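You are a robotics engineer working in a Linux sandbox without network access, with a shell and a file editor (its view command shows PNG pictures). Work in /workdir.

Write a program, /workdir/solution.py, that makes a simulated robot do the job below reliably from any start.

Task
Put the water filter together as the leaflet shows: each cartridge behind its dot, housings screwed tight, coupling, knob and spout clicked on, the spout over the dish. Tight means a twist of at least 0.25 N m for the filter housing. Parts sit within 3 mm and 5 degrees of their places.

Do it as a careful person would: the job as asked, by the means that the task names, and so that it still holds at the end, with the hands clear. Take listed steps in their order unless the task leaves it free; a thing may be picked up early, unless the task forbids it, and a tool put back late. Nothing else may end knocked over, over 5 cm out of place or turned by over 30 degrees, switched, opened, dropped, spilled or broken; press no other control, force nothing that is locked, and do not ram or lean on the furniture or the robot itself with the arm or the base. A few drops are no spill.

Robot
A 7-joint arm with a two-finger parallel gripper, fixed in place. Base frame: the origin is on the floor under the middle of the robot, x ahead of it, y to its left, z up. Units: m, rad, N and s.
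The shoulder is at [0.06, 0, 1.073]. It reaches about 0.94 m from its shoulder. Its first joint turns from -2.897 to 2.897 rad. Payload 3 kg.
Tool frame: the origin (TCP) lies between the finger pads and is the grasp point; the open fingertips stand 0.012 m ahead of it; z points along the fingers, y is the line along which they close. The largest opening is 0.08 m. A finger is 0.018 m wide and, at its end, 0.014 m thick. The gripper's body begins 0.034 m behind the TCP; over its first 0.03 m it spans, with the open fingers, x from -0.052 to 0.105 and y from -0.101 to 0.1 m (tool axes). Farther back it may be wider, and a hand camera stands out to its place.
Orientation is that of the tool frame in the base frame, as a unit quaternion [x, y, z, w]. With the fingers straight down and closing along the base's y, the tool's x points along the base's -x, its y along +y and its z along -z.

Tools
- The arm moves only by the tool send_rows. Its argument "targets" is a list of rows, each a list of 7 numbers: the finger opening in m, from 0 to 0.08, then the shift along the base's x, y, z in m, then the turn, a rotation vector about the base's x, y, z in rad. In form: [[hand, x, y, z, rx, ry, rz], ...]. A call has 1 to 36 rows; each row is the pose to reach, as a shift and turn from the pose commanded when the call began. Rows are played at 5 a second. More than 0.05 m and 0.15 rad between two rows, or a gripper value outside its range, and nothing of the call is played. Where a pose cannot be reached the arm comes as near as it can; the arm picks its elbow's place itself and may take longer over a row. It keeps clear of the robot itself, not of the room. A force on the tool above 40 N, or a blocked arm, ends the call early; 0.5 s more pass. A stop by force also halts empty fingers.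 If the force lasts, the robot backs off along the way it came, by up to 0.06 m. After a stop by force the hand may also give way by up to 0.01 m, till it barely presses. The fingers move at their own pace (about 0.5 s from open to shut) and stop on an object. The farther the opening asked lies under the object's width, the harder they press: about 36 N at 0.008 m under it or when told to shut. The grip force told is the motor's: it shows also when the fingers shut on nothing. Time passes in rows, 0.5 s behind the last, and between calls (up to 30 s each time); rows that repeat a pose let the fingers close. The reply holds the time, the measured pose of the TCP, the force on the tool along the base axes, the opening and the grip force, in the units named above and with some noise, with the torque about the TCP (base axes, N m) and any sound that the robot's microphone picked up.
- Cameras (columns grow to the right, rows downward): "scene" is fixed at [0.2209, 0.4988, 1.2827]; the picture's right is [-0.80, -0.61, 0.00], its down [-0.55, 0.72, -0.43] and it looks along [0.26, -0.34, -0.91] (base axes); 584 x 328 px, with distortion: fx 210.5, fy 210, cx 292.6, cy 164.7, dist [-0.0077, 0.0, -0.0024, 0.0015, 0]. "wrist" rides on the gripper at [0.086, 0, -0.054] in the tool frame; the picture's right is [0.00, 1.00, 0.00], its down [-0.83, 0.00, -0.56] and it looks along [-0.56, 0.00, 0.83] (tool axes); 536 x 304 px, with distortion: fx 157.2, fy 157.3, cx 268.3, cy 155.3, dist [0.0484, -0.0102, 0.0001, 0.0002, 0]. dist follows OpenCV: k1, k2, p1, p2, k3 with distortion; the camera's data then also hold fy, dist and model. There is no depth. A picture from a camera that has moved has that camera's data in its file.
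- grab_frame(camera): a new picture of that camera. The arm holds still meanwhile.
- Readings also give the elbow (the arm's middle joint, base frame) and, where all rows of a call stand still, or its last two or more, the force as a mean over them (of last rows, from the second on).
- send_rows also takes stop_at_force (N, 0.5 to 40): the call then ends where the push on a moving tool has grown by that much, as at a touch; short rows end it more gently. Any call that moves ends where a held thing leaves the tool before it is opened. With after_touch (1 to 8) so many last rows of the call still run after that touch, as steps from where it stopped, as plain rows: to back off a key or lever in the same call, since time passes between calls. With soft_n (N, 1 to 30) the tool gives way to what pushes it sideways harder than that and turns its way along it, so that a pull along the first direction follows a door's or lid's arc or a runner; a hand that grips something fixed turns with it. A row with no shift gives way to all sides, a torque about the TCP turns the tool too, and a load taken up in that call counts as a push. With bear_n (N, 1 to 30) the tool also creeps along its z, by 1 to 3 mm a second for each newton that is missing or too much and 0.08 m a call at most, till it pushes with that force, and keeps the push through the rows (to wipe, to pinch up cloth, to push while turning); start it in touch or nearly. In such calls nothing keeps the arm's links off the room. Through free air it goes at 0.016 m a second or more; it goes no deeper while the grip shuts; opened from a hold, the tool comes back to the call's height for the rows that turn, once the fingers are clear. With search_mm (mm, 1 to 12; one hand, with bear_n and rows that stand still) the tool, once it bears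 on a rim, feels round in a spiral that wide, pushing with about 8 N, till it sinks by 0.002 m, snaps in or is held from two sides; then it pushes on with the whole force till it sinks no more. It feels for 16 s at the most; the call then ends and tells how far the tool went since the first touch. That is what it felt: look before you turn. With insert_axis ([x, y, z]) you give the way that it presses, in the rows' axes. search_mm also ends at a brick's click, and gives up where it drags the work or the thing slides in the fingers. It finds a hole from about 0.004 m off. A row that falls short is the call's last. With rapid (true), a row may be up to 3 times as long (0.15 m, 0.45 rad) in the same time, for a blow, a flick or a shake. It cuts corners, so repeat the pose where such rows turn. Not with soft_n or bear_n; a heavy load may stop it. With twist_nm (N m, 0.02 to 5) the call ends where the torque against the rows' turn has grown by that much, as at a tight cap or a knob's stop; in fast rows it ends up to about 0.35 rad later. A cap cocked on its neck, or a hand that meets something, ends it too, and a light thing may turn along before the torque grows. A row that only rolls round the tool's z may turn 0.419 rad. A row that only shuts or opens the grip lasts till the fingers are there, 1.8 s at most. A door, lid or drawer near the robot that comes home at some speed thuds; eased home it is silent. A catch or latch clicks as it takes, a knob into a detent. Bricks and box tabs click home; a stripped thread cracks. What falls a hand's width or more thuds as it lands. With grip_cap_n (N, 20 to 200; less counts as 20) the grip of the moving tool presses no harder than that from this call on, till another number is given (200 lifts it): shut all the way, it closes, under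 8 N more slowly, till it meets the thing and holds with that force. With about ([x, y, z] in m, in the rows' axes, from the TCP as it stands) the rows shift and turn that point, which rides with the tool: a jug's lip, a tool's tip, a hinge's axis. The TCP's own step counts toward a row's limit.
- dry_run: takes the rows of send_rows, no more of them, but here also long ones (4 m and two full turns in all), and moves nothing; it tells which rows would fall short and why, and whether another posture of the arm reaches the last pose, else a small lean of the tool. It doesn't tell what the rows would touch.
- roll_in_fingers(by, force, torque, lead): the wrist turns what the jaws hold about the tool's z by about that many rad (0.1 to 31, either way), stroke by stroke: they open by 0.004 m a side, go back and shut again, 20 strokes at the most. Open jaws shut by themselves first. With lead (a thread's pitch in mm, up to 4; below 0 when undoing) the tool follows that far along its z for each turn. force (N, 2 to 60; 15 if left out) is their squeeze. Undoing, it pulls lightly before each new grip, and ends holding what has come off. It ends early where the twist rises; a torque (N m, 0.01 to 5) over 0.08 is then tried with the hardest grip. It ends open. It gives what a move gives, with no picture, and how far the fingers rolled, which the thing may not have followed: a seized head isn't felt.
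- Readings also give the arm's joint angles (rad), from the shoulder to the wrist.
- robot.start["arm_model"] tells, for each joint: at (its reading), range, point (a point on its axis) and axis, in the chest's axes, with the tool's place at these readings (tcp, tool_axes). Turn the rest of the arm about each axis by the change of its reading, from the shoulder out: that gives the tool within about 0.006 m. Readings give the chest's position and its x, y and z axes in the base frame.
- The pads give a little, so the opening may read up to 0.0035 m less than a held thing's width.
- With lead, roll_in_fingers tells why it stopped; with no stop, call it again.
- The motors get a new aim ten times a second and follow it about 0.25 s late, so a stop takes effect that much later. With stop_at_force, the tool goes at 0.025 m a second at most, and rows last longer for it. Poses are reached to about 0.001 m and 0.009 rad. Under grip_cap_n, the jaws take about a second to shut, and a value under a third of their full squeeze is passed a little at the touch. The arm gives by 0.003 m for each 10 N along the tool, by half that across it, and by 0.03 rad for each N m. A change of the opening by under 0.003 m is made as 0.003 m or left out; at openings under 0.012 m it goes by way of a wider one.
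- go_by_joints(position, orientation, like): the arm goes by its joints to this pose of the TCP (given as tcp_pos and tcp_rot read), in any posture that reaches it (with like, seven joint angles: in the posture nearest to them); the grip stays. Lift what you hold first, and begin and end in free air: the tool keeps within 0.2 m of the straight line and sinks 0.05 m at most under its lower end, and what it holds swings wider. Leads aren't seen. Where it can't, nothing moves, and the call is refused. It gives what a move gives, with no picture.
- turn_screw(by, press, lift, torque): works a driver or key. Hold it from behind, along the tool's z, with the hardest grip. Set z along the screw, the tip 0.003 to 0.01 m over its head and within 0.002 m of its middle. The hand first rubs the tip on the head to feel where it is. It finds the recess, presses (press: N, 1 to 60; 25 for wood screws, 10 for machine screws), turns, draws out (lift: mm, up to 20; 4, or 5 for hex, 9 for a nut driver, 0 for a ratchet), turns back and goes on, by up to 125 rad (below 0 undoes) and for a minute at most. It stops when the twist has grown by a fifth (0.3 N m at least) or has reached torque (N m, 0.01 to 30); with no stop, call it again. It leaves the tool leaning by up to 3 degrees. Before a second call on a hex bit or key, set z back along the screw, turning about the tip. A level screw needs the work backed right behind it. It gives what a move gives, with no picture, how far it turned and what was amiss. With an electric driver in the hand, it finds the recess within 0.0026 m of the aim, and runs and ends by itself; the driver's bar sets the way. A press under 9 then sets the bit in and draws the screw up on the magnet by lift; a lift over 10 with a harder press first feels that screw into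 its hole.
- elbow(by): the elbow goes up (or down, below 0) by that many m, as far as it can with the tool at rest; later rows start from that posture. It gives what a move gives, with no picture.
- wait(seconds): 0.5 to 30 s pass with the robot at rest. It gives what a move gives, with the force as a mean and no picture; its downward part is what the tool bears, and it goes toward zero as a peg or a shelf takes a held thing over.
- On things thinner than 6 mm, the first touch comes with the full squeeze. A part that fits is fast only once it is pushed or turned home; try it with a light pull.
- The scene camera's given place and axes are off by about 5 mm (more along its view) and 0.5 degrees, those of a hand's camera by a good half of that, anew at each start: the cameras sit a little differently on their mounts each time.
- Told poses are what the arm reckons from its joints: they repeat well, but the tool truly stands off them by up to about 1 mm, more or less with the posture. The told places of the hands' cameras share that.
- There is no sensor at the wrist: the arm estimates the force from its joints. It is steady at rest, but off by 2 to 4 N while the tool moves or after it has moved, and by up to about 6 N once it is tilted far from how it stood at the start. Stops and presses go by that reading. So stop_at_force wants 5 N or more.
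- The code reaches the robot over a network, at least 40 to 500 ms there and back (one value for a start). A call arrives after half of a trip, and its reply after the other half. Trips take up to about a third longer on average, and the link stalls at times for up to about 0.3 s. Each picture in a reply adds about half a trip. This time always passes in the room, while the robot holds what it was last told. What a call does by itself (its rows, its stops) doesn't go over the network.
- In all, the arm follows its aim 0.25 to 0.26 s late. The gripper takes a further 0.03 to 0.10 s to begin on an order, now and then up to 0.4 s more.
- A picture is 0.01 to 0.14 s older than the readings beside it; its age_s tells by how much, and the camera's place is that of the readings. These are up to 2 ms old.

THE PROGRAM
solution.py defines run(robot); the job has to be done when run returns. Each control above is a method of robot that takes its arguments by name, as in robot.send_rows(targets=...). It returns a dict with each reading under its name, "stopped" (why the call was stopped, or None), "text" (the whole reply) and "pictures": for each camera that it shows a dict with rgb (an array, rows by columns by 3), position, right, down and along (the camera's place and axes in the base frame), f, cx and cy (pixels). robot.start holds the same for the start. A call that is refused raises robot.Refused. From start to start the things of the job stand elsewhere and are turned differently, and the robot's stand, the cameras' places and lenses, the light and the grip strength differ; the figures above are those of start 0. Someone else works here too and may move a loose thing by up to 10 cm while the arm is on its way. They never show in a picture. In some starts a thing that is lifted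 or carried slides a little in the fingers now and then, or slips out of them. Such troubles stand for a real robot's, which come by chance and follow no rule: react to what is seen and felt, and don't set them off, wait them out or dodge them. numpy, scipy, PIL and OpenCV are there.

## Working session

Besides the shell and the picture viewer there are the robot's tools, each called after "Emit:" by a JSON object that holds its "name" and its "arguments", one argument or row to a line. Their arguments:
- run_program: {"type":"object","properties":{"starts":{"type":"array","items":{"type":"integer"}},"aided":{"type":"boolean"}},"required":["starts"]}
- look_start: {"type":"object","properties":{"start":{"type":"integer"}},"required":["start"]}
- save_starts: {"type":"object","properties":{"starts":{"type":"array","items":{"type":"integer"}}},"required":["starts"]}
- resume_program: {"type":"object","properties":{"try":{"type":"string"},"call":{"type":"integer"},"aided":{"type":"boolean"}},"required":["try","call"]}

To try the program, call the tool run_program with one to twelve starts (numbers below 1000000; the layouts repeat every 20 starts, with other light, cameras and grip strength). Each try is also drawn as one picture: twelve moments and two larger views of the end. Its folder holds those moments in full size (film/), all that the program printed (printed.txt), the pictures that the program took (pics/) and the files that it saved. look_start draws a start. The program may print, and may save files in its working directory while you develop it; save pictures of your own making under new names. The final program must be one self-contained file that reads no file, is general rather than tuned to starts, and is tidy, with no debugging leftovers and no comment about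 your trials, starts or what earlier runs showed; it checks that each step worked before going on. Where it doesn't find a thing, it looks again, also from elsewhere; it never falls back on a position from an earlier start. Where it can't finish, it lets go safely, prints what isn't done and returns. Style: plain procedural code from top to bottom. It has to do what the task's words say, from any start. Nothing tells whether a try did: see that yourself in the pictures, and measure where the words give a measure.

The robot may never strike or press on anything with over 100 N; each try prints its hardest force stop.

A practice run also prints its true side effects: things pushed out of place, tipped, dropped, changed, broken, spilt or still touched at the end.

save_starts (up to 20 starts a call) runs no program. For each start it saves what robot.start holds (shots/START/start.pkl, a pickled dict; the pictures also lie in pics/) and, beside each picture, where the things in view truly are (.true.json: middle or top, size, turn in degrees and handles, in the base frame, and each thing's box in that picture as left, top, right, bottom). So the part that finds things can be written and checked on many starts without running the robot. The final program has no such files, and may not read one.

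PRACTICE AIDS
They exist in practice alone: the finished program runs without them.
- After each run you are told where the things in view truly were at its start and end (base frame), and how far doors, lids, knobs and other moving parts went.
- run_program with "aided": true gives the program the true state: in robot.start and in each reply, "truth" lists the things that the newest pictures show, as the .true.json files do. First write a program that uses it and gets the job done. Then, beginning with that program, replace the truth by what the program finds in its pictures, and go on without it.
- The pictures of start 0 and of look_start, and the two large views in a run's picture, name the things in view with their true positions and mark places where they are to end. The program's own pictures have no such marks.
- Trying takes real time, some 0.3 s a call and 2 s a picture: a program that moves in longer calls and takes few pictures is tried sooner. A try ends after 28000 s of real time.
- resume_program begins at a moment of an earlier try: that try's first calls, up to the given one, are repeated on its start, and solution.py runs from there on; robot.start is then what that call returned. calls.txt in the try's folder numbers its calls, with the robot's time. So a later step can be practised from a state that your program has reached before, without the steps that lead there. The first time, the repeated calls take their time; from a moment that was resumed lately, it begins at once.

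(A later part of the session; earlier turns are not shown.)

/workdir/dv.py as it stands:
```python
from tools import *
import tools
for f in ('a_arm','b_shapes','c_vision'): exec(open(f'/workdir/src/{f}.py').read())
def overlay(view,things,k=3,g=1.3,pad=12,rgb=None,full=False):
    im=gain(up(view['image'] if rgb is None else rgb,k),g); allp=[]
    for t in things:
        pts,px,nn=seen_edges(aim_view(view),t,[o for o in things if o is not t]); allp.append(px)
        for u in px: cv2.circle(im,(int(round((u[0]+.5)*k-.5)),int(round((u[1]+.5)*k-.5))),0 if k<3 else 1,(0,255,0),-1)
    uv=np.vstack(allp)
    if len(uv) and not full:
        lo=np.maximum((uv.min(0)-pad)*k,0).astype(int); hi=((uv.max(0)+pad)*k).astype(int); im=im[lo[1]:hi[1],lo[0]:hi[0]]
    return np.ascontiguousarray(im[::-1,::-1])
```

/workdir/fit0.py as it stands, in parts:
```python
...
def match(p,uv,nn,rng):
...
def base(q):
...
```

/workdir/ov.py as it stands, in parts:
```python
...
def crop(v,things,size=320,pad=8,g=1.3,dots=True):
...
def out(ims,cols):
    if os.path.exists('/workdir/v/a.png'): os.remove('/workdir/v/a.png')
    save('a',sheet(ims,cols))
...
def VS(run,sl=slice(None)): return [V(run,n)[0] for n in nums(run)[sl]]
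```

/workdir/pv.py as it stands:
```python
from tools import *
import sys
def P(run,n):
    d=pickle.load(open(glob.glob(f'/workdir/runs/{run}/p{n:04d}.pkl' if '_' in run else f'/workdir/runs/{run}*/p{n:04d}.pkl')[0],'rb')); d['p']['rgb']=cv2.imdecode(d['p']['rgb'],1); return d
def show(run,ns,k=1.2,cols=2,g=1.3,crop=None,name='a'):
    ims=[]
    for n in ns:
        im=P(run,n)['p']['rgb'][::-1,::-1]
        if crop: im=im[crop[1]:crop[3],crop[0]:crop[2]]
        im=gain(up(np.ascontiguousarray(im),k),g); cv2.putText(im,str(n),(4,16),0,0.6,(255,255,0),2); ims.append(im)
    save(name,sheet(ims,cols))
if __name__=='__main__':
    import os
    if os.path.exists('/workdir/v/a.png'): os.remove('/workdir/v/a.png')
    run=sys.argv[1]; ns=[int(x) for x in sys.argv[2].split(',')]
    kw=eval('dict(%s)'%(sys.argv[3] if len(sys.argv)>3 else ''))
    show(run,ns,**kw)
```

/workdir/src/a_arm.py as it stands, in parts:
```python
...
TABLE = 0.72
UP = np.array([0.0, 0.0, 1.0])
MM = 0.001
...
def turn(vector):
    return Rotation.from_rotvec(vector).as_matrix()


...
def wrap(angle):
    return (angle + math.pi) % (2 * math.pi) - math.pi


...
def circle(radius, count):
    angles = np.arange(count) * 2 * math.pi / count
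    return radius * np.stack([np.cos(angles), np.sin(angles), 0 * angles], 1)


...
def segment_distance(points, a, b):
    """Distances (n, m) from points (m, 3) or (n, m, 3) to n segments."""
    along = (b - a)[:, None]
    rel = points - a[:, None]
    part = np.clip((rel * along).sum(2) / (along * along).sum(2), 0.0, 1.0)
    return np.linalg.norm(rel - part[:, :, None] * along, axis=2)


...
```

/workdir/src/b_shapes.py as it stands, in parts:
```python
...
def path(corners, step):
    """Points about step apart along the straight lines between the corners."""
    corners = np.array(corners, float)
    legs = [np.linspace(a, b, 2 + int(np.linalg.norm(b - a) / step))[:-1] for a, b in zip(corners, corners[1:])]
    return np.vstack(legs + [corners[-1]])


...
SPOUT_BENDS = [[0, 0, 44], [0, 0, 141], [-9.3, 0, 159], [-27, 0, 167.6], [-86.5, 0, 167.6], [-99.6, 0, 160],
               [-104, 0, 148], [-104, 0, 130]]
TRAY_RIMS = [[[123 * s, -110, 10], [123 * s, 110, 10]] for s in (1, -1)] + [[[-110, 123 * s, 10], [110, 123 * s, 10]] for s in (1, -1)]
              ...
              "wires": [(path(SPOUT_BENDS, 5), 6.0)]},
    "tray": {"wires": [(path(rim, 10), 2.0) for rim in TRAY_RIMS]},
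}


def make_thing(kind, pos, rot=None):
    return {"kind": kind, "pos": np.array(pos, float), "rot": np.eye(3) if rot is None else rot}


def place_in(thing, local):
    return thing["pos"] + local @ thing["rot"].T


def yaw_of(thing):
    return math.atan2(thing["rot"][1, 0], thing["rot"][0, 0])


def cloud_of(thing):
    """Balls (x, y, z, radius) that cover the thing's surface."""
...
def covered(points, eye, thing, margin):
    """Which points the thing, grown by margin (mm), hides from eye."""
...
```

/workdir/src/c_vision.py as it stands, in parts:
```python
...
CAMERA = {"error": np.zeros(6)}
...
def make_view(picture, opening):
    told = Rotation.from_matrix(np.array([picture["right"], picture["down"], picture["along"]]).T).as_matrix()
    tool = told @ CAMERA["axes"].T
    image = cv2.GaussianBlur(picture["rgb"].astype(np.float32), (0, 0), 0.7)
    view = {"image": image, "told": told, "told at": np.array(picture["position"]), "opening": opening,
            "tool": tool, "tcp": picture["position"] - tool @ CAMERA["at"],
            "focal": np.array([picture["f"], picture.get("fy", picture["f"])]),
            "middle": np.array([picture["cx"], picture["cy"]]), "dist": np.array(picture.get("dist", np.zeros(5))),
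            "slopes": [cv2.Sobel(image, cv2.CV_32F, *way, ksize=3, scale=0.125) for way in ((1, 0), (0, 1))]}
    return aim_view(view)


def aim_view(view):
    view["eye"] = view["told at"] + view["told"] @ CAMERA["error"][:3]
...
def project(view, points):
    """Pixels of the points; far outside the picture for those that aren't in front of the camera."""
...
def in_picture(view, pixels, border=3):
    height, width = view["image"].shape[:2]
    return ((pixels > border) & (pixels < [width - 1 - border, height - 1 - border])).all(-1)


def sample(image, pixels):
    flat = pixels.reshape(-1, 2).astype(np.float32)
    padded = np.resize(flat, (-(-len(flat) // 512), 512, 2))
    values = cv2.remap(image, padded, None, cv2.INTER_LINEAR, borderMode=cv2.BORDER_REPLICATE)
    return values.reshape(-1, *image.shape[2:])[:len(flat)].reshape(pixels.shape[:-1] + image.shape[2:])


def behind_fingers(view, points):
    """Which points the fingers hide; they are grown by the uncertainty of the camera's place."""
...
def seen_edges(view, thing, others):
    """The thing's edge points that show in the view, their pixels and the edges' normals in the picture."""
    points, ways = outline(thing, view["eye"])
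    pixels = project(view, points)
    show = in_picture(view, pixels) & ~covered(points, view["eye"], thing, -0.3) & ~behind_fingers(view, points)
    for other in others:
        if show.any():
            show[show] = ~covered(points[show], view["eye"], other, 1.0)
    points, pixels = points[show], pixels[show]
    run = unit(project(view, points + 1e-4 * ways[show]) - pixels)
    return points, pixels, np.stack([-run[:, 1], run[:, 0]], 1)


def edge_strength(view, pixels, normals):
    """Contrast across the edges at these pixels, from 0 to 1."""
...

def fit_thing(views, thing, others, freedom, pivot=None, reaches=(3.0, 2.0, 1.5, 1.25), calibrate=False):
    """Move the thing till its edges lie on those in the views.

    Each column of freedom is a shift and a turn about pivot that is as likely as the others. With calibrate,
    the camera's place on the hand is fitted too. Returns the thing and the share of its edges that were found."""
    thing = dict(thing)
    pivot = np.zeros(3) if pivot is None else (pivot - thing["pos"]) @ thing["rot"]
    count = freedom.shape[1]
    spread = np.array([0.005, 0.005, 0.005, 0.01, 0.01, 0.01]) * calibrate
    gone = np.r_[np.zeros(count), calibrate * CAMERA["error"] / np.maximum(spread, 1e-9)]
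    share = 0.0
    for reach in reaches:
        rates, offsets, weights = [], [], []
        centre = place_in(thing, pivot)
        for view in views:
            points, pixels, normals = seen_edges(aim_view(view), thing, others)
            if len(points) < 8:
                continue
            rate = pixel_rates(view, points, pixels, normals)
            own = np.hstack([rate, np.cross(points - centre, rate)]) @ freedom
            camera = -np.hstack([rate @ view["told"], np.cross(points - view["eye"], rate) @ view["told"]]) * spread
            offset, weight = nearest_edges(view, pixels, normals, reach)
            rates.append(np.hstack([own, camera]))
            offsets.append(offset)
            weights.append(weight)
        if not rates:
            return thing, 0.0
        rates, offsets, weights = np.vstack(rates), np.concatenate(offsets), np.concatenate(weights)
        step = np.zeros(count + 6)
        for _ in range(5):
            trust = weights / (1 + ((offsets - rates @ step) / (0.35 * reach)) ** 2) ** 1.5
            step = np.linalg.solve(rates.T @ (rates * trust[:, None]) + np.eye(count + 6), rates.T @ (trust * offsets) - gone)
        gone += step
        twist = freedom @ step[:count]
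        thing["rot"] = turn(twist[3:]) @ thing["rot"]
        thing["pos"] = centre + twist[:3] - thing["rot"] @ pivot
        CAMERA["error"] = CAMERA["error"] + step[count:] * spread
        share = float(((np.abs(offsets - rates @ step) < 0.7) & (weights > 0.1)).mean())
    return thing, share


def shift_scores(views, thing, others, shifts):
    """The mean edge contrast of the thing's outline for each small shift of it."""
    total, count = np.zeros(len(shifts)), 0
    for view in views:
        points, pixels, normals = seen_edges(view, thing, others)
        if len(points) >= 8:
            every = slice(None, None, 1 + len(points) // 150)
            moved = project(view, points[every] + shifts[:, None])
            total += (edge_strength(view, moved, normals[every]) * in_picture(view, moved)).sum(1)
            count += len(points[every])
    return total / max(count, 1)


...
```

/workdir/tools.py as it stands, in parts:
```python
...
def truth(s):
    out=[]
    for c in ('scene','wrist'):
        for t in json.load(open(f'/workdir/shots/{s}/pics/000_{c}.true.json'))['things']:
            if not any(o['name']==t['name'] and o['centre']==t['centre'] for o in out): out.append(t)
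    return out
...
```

View /workdir/v/a.png

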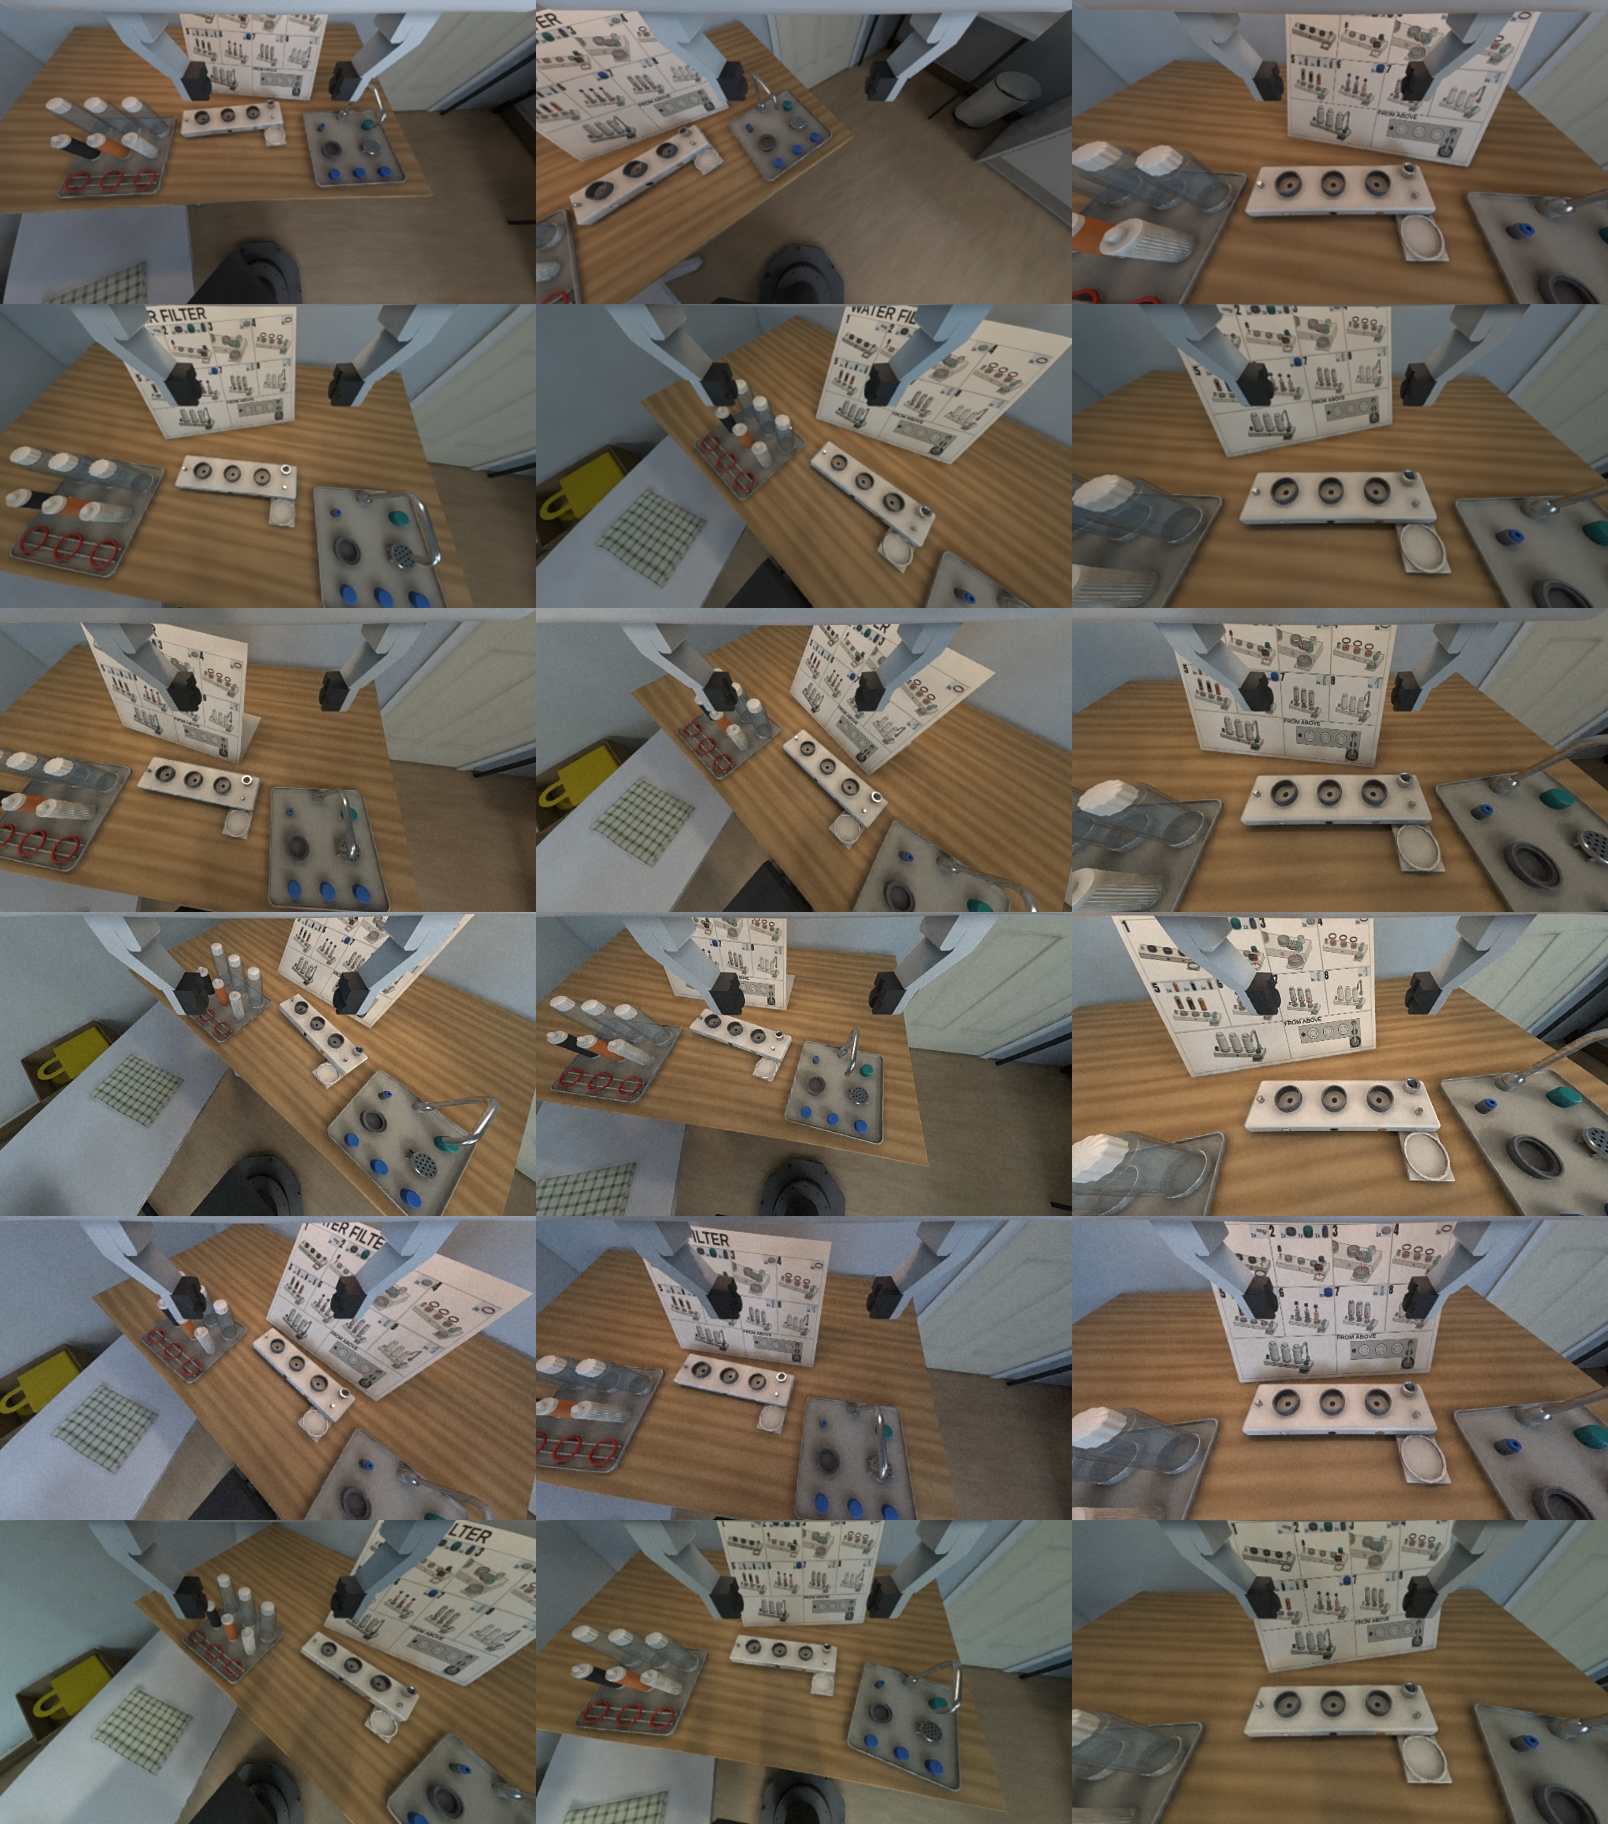

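```bash
cd /workdir; python - <<'E'
s=open('src/b_shapes.py').read()
s=s.replace('''    "tray": {"wires": [(path(rim, 10), 2.0) for rim in TRAY_RIMS]},
}
''','''    "tray": {"wires": [(path(rim, 10), 1.5) for rim in TRAY_RIMS]},
    "leaflet": {"wires": [(path([[0.58 * z, -225, z], [0.58 * z, 225, z]], 20), 4.0) for z in range(5, 276, 18)]},
}

# Spots that have a telling colour.
CARTRIDGE_TOP = ("white", circle(12.5, 8) + 90.7 * UP)
PAINT = {"dish": ("dark", circle(22, 8) + 14 * UP), "grille": ("grey", circle(14, 8) + 8 * UP),
         "knob": ("teal", circle(9, 8) + 24 * UP), "coupling": ("blue", circle(5.5, 8) + 27 * UP),
         "seal": ("red", circle(25, 12) + 3.5 * UP), "cap": ("blue", circle(9, 8) + 18 * UP),
         "sediment": CARTRIDGE_TOP, "carbon": CARTRIDGE_TOP, "ceramic": CARTRIDGE_TOP,
         "housing": ("white", circle(10, 8) + 133 * UP), "spout": ("grey", path(SPOUT_BENDS[3:5], 8)),
         "base": ("white", np.array([[x, y, 30] for x in (-33, 33) for y in (-120, -40, 40, 120)]))}

# How the parts are laid out on their trays: where to look first.
LAYOUT = {"small tray": {"dish": (-15, 60, 0), "grille": (-15, -60, 8), "knob": (63, -75, 0), "coupling": (63, 75, 0),
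                         "cap 1": (-91, 70, 0), "cap 2": (-91, 0, 0), "cap 3": (-91, -70, 0), "spout": (104, 0, 1)},
          "big tray": {"seal 1": (-85, 85, 8), "seal 2": (-85, 0, 8), "seal 3": (-85, -85, 8),
                       "carbon": (-5, 80, 0), "ceramic": (-5, 0, 0), "sediment": (-5, -80, 0),
                       "housing 1": (75, -85, 0), "housing 2": (75, 0, 0), "housing 3": (75, 85, 0)}}
TRAY_FLOOR = 0.004

# What tells the trays and the base from afar: the height of a level, and colours at spots on it.
MARKS = {
    "small tray": (16, [("blue", circle(6, 4) + [-91, y, 0]) for y in (70, 0, -70)]
                   + [("teal", circle(8, 4) + [63, -75, 0]), ("dark", circle(20, 6) + [-15, 60, 0]),
                      ("grey", path([[-55, -95, 0], [-55, 95, 0]], 30))]),
    "big tray": (14, [("red", circle(25, 10) + [-85, y, 0]) for y in (85, 0, -85)]
                 + [("grey", np.array([[-85, y, 0] for y in (85, 0, -85)])),
                    ("grey", path([[-45, -112, 0], [110, -112, 0]], 30)), ("grey", path([[-45, 112, 0], [110, 112, 0]], 30))]),
    "base": (34, [("dark", circle(19, 8) + [0, y, 0]) for y in (80, 0, -80)]
             + [("white", path([[-34, -160, 0], [-34, 130, 0]], 30)), ("white", np.array([[0, y, 0] for y in (-115, -40, 40, 115)])),
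                ("white", circle(10, 4) + [-76, -141, 0]), ("dark", path([[-70, -70, 0], [-70, 140, 0]], 30))]),
}
''')
open('src/b_shapes.py','w').write(s)
s=open('src/c_vision.py').read()
s=s.replace('''    return aim_view(view)


def aim_view''','''    view["tints"] = tints(image)
    return aim_view(view)


def tints(image):
    """How much each pixel is of each colour, from 0 to 1; brightness is taken against that of the whole picture."""
    red, green, blue = np.log(image + 8).transpose(2, 0, 1)
    light = (red + green + blue) / 3
    light -= np.median(light[:len(light) * 2 // 3])
    levels = {"blue": np.minimum(blue - red - 0.35, 2 * (blue - green - 0.12)) / 0.3,
              "teal": np.minimum(green - red - 0.3, 2 * (green - blue + 0.2)) / 0.3,
              "red": (red - green - 0.5) / 0.3, "grey": (0.6 - np.abs(red - blue - 0.05)) / 0.25,
              "white": (light - 0.05) / 0.3, "dark": (0.3 - light) / 0.4}
    return {name: np.clip(level, 0.0, 1.0) for name, level in levels.items()}


def aim_view''')
a=s.index('def shift_scores')
s=s[:a]+'''def unhidden(view, points, others):
    show = in_picture(view, project(view, points)) & ~behind_fingers(view, points)
    for other in others:
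        if show.any():
            show[show] = ~covered(points[show], view["eye"], other, 1.0)
    return show


def shift_scores(views, thing, others, shifts):
    """For each small shift of the thing, how well its edges and its colour agree with the views."""
    edges, count, colour, spots = np.zeros(len(shifts)), 0, np.zeros(len(shifts)), 0
    tint, paint = PAINT.get(thing["kind"], ("grey", np.zeros((0, 3))))
    paint = place_in(thing, paint * MM)
    for view in views:
        points, pixels, normals = seen_edges(view, thing, others)
        if len(points) >= 8:
            every = slice(None, None, 1 + len(points) // 110)
            moved = project(view, points[every] + shifts[:, None])
            edges += (edge_strength(view, moved, normals[every]) * in_picture(view, moved)).sum(1)
            count += len(points[every])
            shown = paint[unhidden(view, paint, others)]
            if len(shown):
                colour += sample(view["tints"][tint], project(view, shown + shifts[:, None])).sum(1)
                spots += len(shown)
    return edges / (count + 5) * (0.3 + 0.7 * (colour + 0.5) / (spots + 1))


def square(reach, step):
    line = np.arange(-round(reach / step), round(reach / step) + 1) * step
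    x, y = np.meshgrid(line, line)
    return np.c_[x.ravel(), y.ravel(), np.zeros(x.size)]


def freedom(shift=(0, 0, 0), spin=(0, 0, 0), axes=np.eye(3)):
    """Columns for fit_thing, from the likely shifts along the axes and turns about them."""
    both = np.kron(np.eye(2), axes) * np.r_[shift, spin]
    return both[:, np.r_[shift, spin] > 0]


STANDING = freedom((0.01, 0.01, 0))
TURNING = freedom((0.01, 0.01, 0), (0, 0, 0.05))
LEANING = freedom((0.005, 0.005, 0), (0.04, 0.04, 0.1))


def likeness(views, thing, others):
    return float(shift_scores(views, thing, others, np.zeros((1, 3)))[0])


def locate(views, thing, others, reach=0.008):
    """Find a standing thing that is within reach of where it is thought to be; also gives its likeness there."""
    shifts = square(reach, reach / 8)
    thing = dict(thing, pos=thing["pos"] + shifts[shift_scores(views, thing, others, shifts).argmax()])
    thing, _ = fit_thing(views, thing, others, {"base": TURNING, "tray": TURNING, "spout": LEANING}.get(thing["kind"], STANDING))
    return thing, likeness(views, thing, others)


# ---------------------------------------------------------------- finding things from afar

MAP_STEP = 0.004
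MAP = square(0.8, MAP_STEP).reshape(401, 401, 3) + [0.3, 0.2, TABLE]


def find_marks(views, name):
    """The place of a tray or of the base, by its colours on a map of the table; also gives how well they agree."""
    level, marks = MARKS[name]
    spots = MAP + level * MM * UP
    sums, total = {tint: 0.0 for tint, _ in marks}, 1e-3
    for view in views:
        distance = np.linalg.norm(spots - view["eye"], axis=2)
        pixels = project(view, spots)
        weight = in_picture(view, pixels) & (distance < 0.85)
        weight[weight] = ~behind_fingers(view, spots[weight])
        weight = weight / distance ** 4
        total = total + weight
        for tint in sums:
            sums[tint] = sums[tint] + weight * sample(view["tints"][tint], pixels)
    maps = {tint: np.pad(cv2.GaussianBlur((sums[tint] / total).astype(np.float32), (0, 0), 0.6), 50) for tint in sums}
    best = (-1.0, None)
    for yaw in np.radians(np.arange(0, 360, 3)):
        score = np.zeros(MAP.shape[:2], np.float32)
        for tint, points in marks:
            cells = np.round(points * MM @ turn(UP * yaw).T / MAP_STEP).astype(int) + 50
            score += np.sqrt(sum(maps[tint][y:y + len(MAP), x:x + len(MAP)] for x, y, _ in cells) / len(cells)) / len(marks)
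        if score.max() > best[0]:
            best = (float(score.max()), make_thing(name.split()[-1], MAP[np.unravel_index(score.argmax(), score.shape)], turn(UP * yaw)))
    return best[1], best[0]


def find_leaflet(views, base):
    """The leaflet behind the base: the sloping plane on which the views show the same print."""
    across, height = np.meshgrid(np.arange(-0.45, 0.451, 0.006), np.arange(0.02, 0.2, 0.006))
    sheet = np.stack([0.58 * height, across, height], 2)
    greys = [cv2.GaussianBlur(np.log(view["image"].mean(2) + 8), (0, 0), 0.8) for view in views]
    best = (0.0, None)
    for yaw in np.radians(np.arange(-39, 40, 3)):
        for back in np.arange(0.04, 0.3, 0.008):
            plane = make_thing("leaflet", place_in(base, np.array([back, 0, 0])), base["rot"] @ turn(UP * yaw))
            spots = place_in(plane, sheet)
            prints = []
            for view, grey in zip(views, greys):
                pixels = project(view, spots)
                patch = sample(grey, pixels)
                detail = patch - cv2.blur(patch, (7, 7))
                prints.append(in_picture(view, pixels) * detail / np.sqrt(cv2.blur(detail ** 2, (9, 9)) + 0.003))
            alike = (sum(prints) ** 2 - sum(one ** 2 for one in prints)).mean(0)
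            window = np.convolve(alike, np.ones(68) / 68, "same")
            if window.max() > best[0]:
                best = (float(window.max()), dict(plane, pos=place_in(plane, np.array([0, across[0, window.argmax()], 0]))))
    return best[1], best[0]
'''
s=s.replace('''    show = in_picture(view, pixels) & ~covered(points, view["eye"], thing, -0.3) & ~behind_fingers(view, points)
    for other in others:
        if show.any():
            show[show] = ~covered(points[show], view["eye"], other, 1.0)
    points, pixels = points[show], pixels[show]
''','''    show = ~covered(points, view["eye"], thing, -0.3)
    show[show] = unhidden(view, points[show], others)
    points, pixels = points[show], pixels[show]
''').replace("def fit_thing(views, thing, others, freedom,","def fit_thing(views, thing, others, moves,").replace("Each column of freedom","Each column of moves").replace("freedom.shape[1]","moves.shape[1]").replace("rate)]) @ freedom","rate)]) @ moves").replace("twist = freedom @","twist = moves @")
open('src/c_vision.py','w').write(s)
E
cat > t9.py <<'E'
from ov import *
import time
ims=[]
for s in (3,5,7,9,11,14):
    vs=VS('022_start%d'%s); T=truth(s); CAMERA['error']=np.zeros(6); o=[]; t0=time.time(); W={}
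    for name,k,loc,dy in (('base','water filter base',(32.5,15),90),('small tray','drip dish',(15,-60),0),('big tray','ceramic cartridge',(5,0),0)):
        t=[t for t in T if t['name']==k][0]; R=turn(UP*math.radians(t['yaw']+dy)); tp=np.array([*t['centre'][:2],.72])+R@[*loc,0]*MM
        f,sc=find_marks(vs[:4],name); f2,l=locate(vs[:4],f,[]); W[name]=f2
        o.append('%s %.2f %s %.1f > %s %.1f l%.2f'%(name[:3],sc,np.round((f['pos']-tp)[:2]*1e3),np.degrees(wrap(yaw_of(f))-math.radians(t['yaw']+dy)),np.round((f2['pos']-tp)[:2]*1e3),np.degrees(wrap(yaw_of(f2))-math.radians(t['yaw']+dy)),l))
    t1=time.time(); lf,sc=find_leaflet(vs[:4],W['base']); print(s,' | '.join(o),'leaf %.2f'%sc,np.round((lf['pos']-W['base']['pos'])@W['base']['rot']*1e3),'%.0f'%np.degrees(yaw_of(lf)-yaw_of(W['base'])),'%.1f %.1f s'%(t1-t0,time.time()-t1))
    for v in (vs[1],vs[6]):
        im=v['rgb'].copy()
        for u in project(v,np.vstack([cloud_of(t)[:,:3] for t in (lf,W['small tray'],W['big tray'])])): cv2.circle(im,tuple(np.round(u).astype(int).tolist()),1,(0,255,0),-1)
        ims.append(np.ascontiguousarray(im[::-1,::-1]))
out(ims,3)
E
python t9.py
```

```text
3 bas 0.96 [ 3. -3.] 1.0 > [ 3. -4.] 0.3 l0.59 | sma 0.98 [-2. -2.] 1.0 > [-1.  4.] -0.0 l0.33 | big 0.66 [ 3. -5.] 0.0 > [ 2. -6.] 0.4 l0.28 leaf 3.11 [ 106. -106.    0.] -12 2.3 1.5 s
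5 bas 0.91 [-5. -3.] 1.0 > [-4. -4.] 0.4 l0.63 | sma 1.00 [-6.  3.] 1.0 > [1. 4.] -0.1 l0.32 | big 0.65 [-7.  6.] 1.0 > [-8. -2.] -0.3 l0.27 leaf 4.59 [141.  34.   0.] 18 2.2 1.8 s
7 bas 0.94 [-1.  0.] 1.0 > [-3. -1.] 1.1 l0.66 | sma 0.97 [-0.  1.] 0.0 > [3. 8.] 0.5 l0.35 | big 0.65 [-3. -4.] 1.0 > [-6. -3.] 0.8 l0.28 leaf 4.39 [102.  89.   0.] -9 2.3 1.6 s
9 bas 0.95 [ 2. -6.] -0.0 > [-1. -8.] -0.2 l0.58 | sma 0.98 [-2. -6.] -1.0 > [ 2. -5.] -0.4 l0.36 | big 0.67 [-1. -7.] 0.0 > [ -2. -10.] -0.4 l0.28 leaf 1.95 [92. 75.  0.] 15 2.3 1.6 s
11 bas 0.93 [-1. -4.] -2.0 > [-1. -2.] -0.1 l0.71 | sma 0.97 [-2. -5.] -2.0 > [3. 1.] -0.9 l0.34 | big 0.67 [-3. -0.] -0.0 > [-5. -1.] 0.4 l0.26 leaf 5.08 [63. 12.  0.] 3 2.2 1.8 s
14 bas 0.97 [ 5. -3.] 0.0 > [ 3. -3.] 0.5 l0.62 | sma 1.00 [-1. -1.] -0.0 > [ 5. -2.] -0.3 l0.33 | big 0.64 [ 1. -4.] -0.0 > [-2. -4.] -0.4 l0.26 leaf 2.98 [125. -30.   0.] 9 2.3 1.7 s
```

View /workdir/v/a.png

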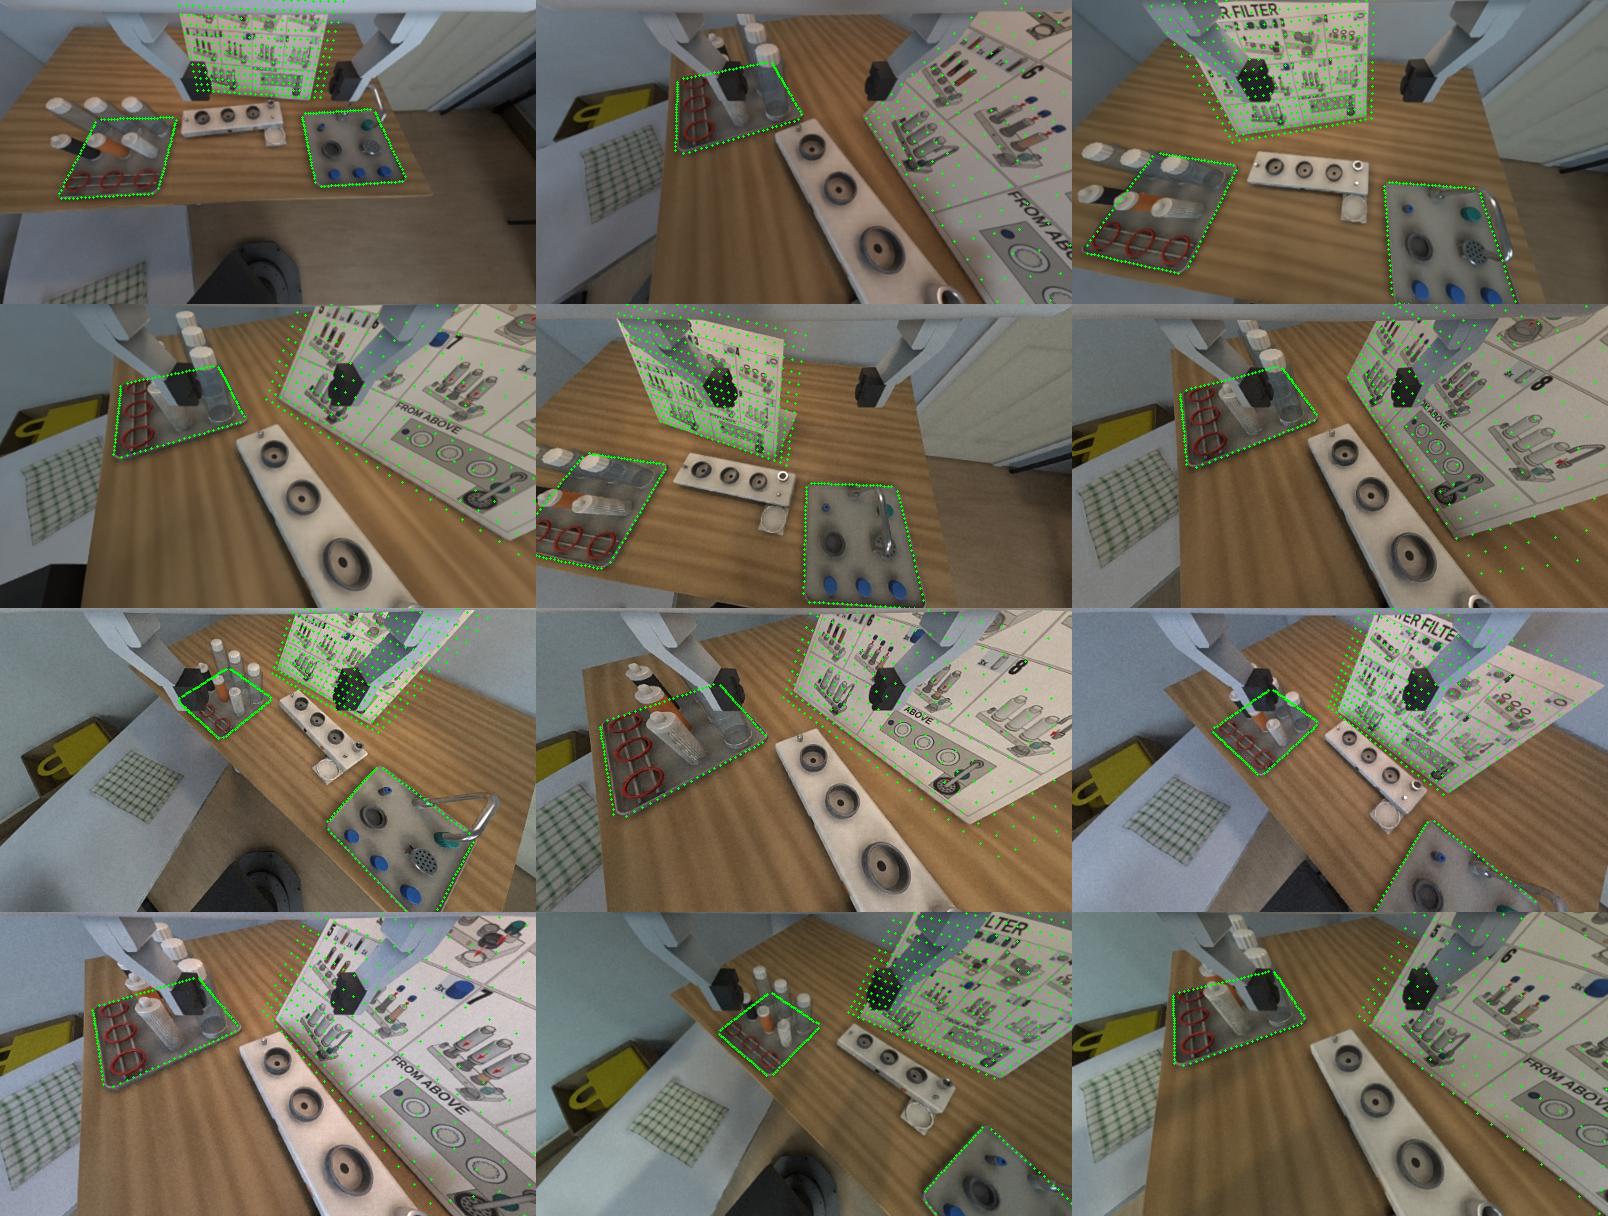

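```bash
cd /workdir; cat >> src/c_vision.py <<'E'


def search(views, thing, others, reach):
    """Look for a standing thing within reach of where it was; gives the best match and its likeness."""
    tile = square(0.024, 0.003)
    found = []
    for middle in square(reach, 0.051):
        there = dict(thing, pos=thing["pos"] + middle)
        scores = shift_scores(views, there, nearby(others, there, views), tile)
        found.append((scores.max(), dict(there, pos=there["pos"] + tile[scores.argmax()])))
    found.sort(key=lambda match: -match[0])
    return max((locate(views, match, others, 0.004) for _, match in found[:5]), key=lambda match: match[1])


def nearby(others, thing, views):
    """Those of the others that may hide the thing in one of the views."""
    eyes = np.array([view["eye"] for view in views])
    spots = np.tile(thing["pos"], (len(eyes), 1))
    return [other for other in others if other["kind"] not in ("tray", "leaflet")
            and segment_distance(other["pos"][None], spots, eyes).min() < 0.22]
E
cat > t10.py <<'E'
from ov import *
import time
NAMES = {"housing seal": "seal", "sediment cartridge": "sediment", "carbon cartridge": "carbon", "ceramic cartridge": "ceramic", "cartridge cap": "cap", "drip dish": "dish", "drip grille": "grille", "filter housing": "housing", "inlet coupling": "coupling"}
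for s in (3,5,7,9,11,14):
    vs=VS('022_start%d'%s); T=truth(s); CAMERA['error']=np.zeros(6); W={}
    for name in MARKS: W[name]=locate(vs[:4],find_marks(vs[:4],name)[0],[])[0]
    cal=vs[4:10]; b,_=locate(cal[:1],W['base'],[],0.012); b0=b; o=[]
    for sub in ([0,1,2,3,4],[0,1,2,4],[1,2,3,4]):
        CAMERA['error']=np.zeros(6); b,sh=fit_thing([cal[i] for i in sub],b0,[],TURNING,reaches=(7,5,4,3,2,1.5,1.25),calibrate=True); o.append(str(np.round(CAMERA['error']*[1e3,1e3,1e3,57.3,57.3,57.3],2))+' %.2f'%sh)
    t=[t for t in T if 'base' in t['name']][0]; tp=np.array([*t['centre'][:2],.72])+b['rot']@[32.5,15,0]*MM
    print(s,*o,np.round((b['pos']-tp)[:2]*1e3,1)); W['base']=b
    for v in vs: aim_view(v)
    lf,sc=find_leaflet(vs[:8],b); o=['leaf %.1f %s %.0f'%(sc,np.round((lf['pos']-b['pos'])@b['rot']*1e3)[:2],np.degrees(yaw_of(lf)-yaw_of(b)))]
    for tray,v in (('big tray',vs[10]),('small tray',vs[11])):
        W[tray],_=locate([v]+vs[:4],W[tray],[])
        for n,l in LAYOUT[tray].items(): W[n]=make_thing(n.split()[0],place_in(W[tray],np.array(l)*MM)+TRAY_FLOOR*UP,W[tray]['rot']@turn([0,-.075*(n=='spout'),0]))
        for n in LAYOUT[tray]:
            oth=[x for k,x in W.items() if k!=n]; t,l=locate([v],W[n],oth); d=t['pos']-W[n]['pos']; W[n]=t
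            e=min([np.hypot(*(np.array(x['centre'])-t['pos'])[:2]) for x in T if NAMES.get(x['name'])==t['kind']]+[.099])
            tile=square(.024,.003); fp=0
            for m in square(.11,.051):
                th=dict(t,pos=t['pos']+m); P=th['pos']+tile; sc=shift_scores([v],th,nearby(oth,th,[v]),tile)
                ok=np.min([np.hypot(*(P-x['pos'])[:,:2].T) for k,x in W.items()],0)>0.03; fp=max(fp,(sc*ok).max())
            o.append('%s %.2f/%.2f e%.1f'%(n[:3],l,fp,e*1e3))
    print('   ',' | '.join(o))
E
time python t10.py
```

```text
3 [ 2.26 -0.94 -4.37  0.06 -0.03 -0.06] 0.63 [ 2.14 -0.68 -4.42  0.14  0.02 -0.13] 0.63 [ 2.54 -1.25 -4.53 -0.03 -0.14  0.  ] 0.63 [ 0.4 -2.2]
    leaf 17.8 [  98. -106.] -12 | sea 0.46/0.24 e0.7 | sea 0.43/0.12 e0.8 | sea 0.53/0.18 e0.8 | car 0.65/0.29 e0.6 | cer 0.54/0.32 e1.5 | sed 0.54/0.28 e0.7 | hou 0.41/0.24 e1.4 | hou 0.46/0.19 e0.9 | hou 0.44/0.17 e1.9 | dis 0.46/0.25 e5.3 | gri 0.45/0.29 e1.1 | kno 0.61/0.35 e99.0 | cou 0.25/0.25 e0.7 | cap 0.63/0.22 e1.4 | cap 0.63/0.21 e1.1 | cap 0.63/0.12 e1.1 | spo 0.48/0.30 e99.0
5 [-0.9   1.28  3.82 -0.38 -0.13  0.  ] 0.65 [-1.09  1.63  3.91 -0.29 -0.   -0.17] 0.65 [-1.    1.36  3.9  -0.35 -0.09 -0.01] 0.65 [-0.4 -2.6]
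    leaf 20.6 [151.  64.] 15 | sea 0.42/0.23 e0.9 | sea 0.48/0.26 e1.4 | sea 0.54/0.21 e0.6 | car 0.61/0.34 e1.1 | cer 0.55/0.20 e1.0 | sed 0.54/0.33 e1.4 | hou 0.38/0.26 e1.3 | hou 0.45/0.21 e1.5 | hou 0.45/0.16 e1.5 | dis 0.49/0.19 e1.2 | gri 0.38/0.29 e0.8 | kno 0.62/0.39 e99.0 | cou 0.26/0.32 e0.9 | cap 0.63/0.11 e1.3 | cap 0.63/0.22 e0.9 | cap 0.64/0.12 e0.3 | spo 0.47/0.30 e99.0
7 [-4.9   0.45 -3.19 -0.25  0.18 -0.01] 0.66 [-4.92  0.35 -3.19 -0.26  0.15  0.06] 0.66 [-4.72  0.29 -3.28 -0.29  0.1   0.03] 0.67 [-0.2 -1.7]
    leaf 21.0 [103.  95.] -9 | sea 0.44/0.24 e1.0 | sea 0.50/0.26 e0.2 | sea 0.59/0.19 e1.6 | car 0.65/0.32 e1.0 | cer 0.56/0.22 e0.8 | sed 0.57/0.29 e1.0 | hou 0.42/0.26 e0.7 | hou 0.48/0.24 e0.7 | hou 0.47/0.18 e0.8 | dis 0.49/0.25 e0.6 | gri 0.41/0.30 e0.5 | kno 0.66/0.17 e99.0 | cou 0.22/0.19 e0.5 | cap 0.64/0.10 e0.8 | cap 0.64/0.12 e0.3 | cap 0.65/0.13 e0.3 | spo 0.46/0.35 e99.0
9 [ 2.55  1.38  2.22 -0.35  0.01  0.19] 0.66 [ 2.61  1.53  2.08 -0.31 -0.02  0.18] 0.66 [ 2.53  1.58  2.27 -0.3   0.02  0.16] 0.67 [ 0.5 -2.7]
    leaf 15.0 [119.  82.] 12 | sea 0.53/0.24 e2.6 | sea 0.48/0.27 e2.6 | sea 0.58/0.27 e2.0 | car 0.62/0.32 e2.6 | cer 0.55/0.21 e1.9 | sed 0.46/0.28 e2.0 | hou 0.41/0.23 e2.1 | hou 0.43/0.28 e2.5 | hou 0.43/0.17 e2.4 | dis 0.49/0.24 e1.2 | gri 0.49/0.30 e1.0 | kno 0.64/0.15 e99.0 | cou 0.32/0.16 e2.4 | cap 0.64/0.12 e1.8 | cap 0.46/0.12 e1.4 | cap 0.65/0.11 e0.7 | spo 0.47/0.42 e99.0
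11 [ 1.31  2.97  1.69  0.06  0.03 -0.2 ] 0.66 [ 1.4   2.75  1.59  0.02 -0.11 -0.  ] 0.66 [ 1.45  2.78  1.63  0.01 -0.03 -0.17] 0.67 [ 0.8 -1.6]
    leaf 22.7 [71. 18.] 3 | sea 0.47/0.24 e1.5 | sea 0.45/0.26 e2.2 | sea 0.55/0.21 e2.2 | car 0.60/0.31 e1.1 | cer 0.58/0.26 e1.0 | sed 0.58/0.21 e1.7 | hou 0.40/0.29 e1.0 | hou 0.45/0.21 e0.5 | hou 0.47/0.22 e1.2 | dis 0.52/0.22 e1.7 | gri 0.40/0.30 e10.6 | kno 0.60/0.16 e99.0 | cou 0.25/0.15 e1.0 | cap 0.63/0.13 e0.4 | cap 0.65/0.12 e0.9 | cap 0.65/0.13 e0.5 | spo 0.43/0.34 e99.0
14 [ 1.59 -0.66  0.69  0.07  0.2  -0.08] 0.65 [ 1.4  -0.47  0.75  0.12  0.3  -0.19] 0.64 [ 1.53 -0.71  0.73  0.06  0.22 -0.07] 0.65 [-0.5 -1.3]
    leaf 17.5 [125. -30.] 9 | sea 0.46/0.22 e1.7 | sea 0.44/0.25 e1.3 | sea 0.55/0.20 e0.6 | car 0.56/0.33 e1.3 | cer 0.54/0.25 e1.3 | sed 0.52/0.31 e0.5 | hou 0.40/0.20 e1.0 | hou 0.47/0.15 e1.6 | hou 0.47/0.15 e1.8 | dis 0.46/0.24 e0.9 | gri 0.39/0.28 e8.6 | kno 0.63/0.42 e99.0 | cou 0.36/0.36 e0.6 | cap 0.63/0.15 e0.8 | cap 0.64/0.21 e1.2 | cap 0.61/0.12 e0.9 | spo 0.42/0.34 e99.0
real	1m3.914s
user	1m2.683s
sys	0m0.531s
```

```bash
cd /workdir; cat > t11.py <<'E'
from ov import *
NAMES = {"drip dish": "dish", "drip grille": "grille", "inlet coupling": "coupling"}
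ERR={3:[2.54,-1.25,-4.53,-.03,-.14,0],5:[-1,1.36,3.9,-.35,-.09,0],7:[-4.72,.29,-3.28,-.29,.1,.03],9:[2.53,1.58,2.27,-.3,.02,.16],11:[1.45,2.78,1.63,.01,-.03,-.17],14:[1.53,-.71,.73,.06,.22,-.07]}
ims=[]
for k in NAMES:
  o=[]
  for s in ERR:
    v=VS('022_start%d'%s,slice(11,12))[0]; CAMERA['error']=np.array(ERR[s])/[1e3,1e3,1e3,57.3,57.3,57.3]; aim_view(v)
    x=[x for x in truth(s) if x['name']==k][0]; t=make_thing(NAMES[k],[*x['centre'][:2],x['foot_top_z'][0]])
    t2,l=locate([v],t,[],0.012); sh=square(.014,.001); sc=shift_scores([v],t,[],sh); d=np.linalg.norm(sh,axis=1)
    o.append('%.2f/%.2f e%.1f'%(sc[d<.003].max(),sc[d>.005].max(),np.linalg.norm(t2['pos']-t['pos'])*1e3)); ims.append(crop(v,[t2],size=250))
  print(k,*o,sep=' | ')
out(ims,6)
E
python t11.py
```

```text
drip dish | 0.48/0.49 e5.6 | 0.49/0.46 e2.0 | 0.50/0.47 e0.8 | 0.50/0.47 e1.3 | 0.52/0.46 e1.6 | 0.48/0.47 e1.0
drip grille | 0.44/0.38 e1.0 | 0.37/0.37 e9.9 | 0.41/0.37 e0.5 | 0.49/0.39 e1.0 | 0.38/0.40 e10.6 | 0.36/0.40 e8.9
inlet coupling | 0.28/0.25 e0.7 | 0.28/0.24 e0.9 | 0.22/0.18 e0.5 | 0.34/0.30 e2.4 | 0.27/0.22 e1.1 | 0.41/0.38 e0.6
```

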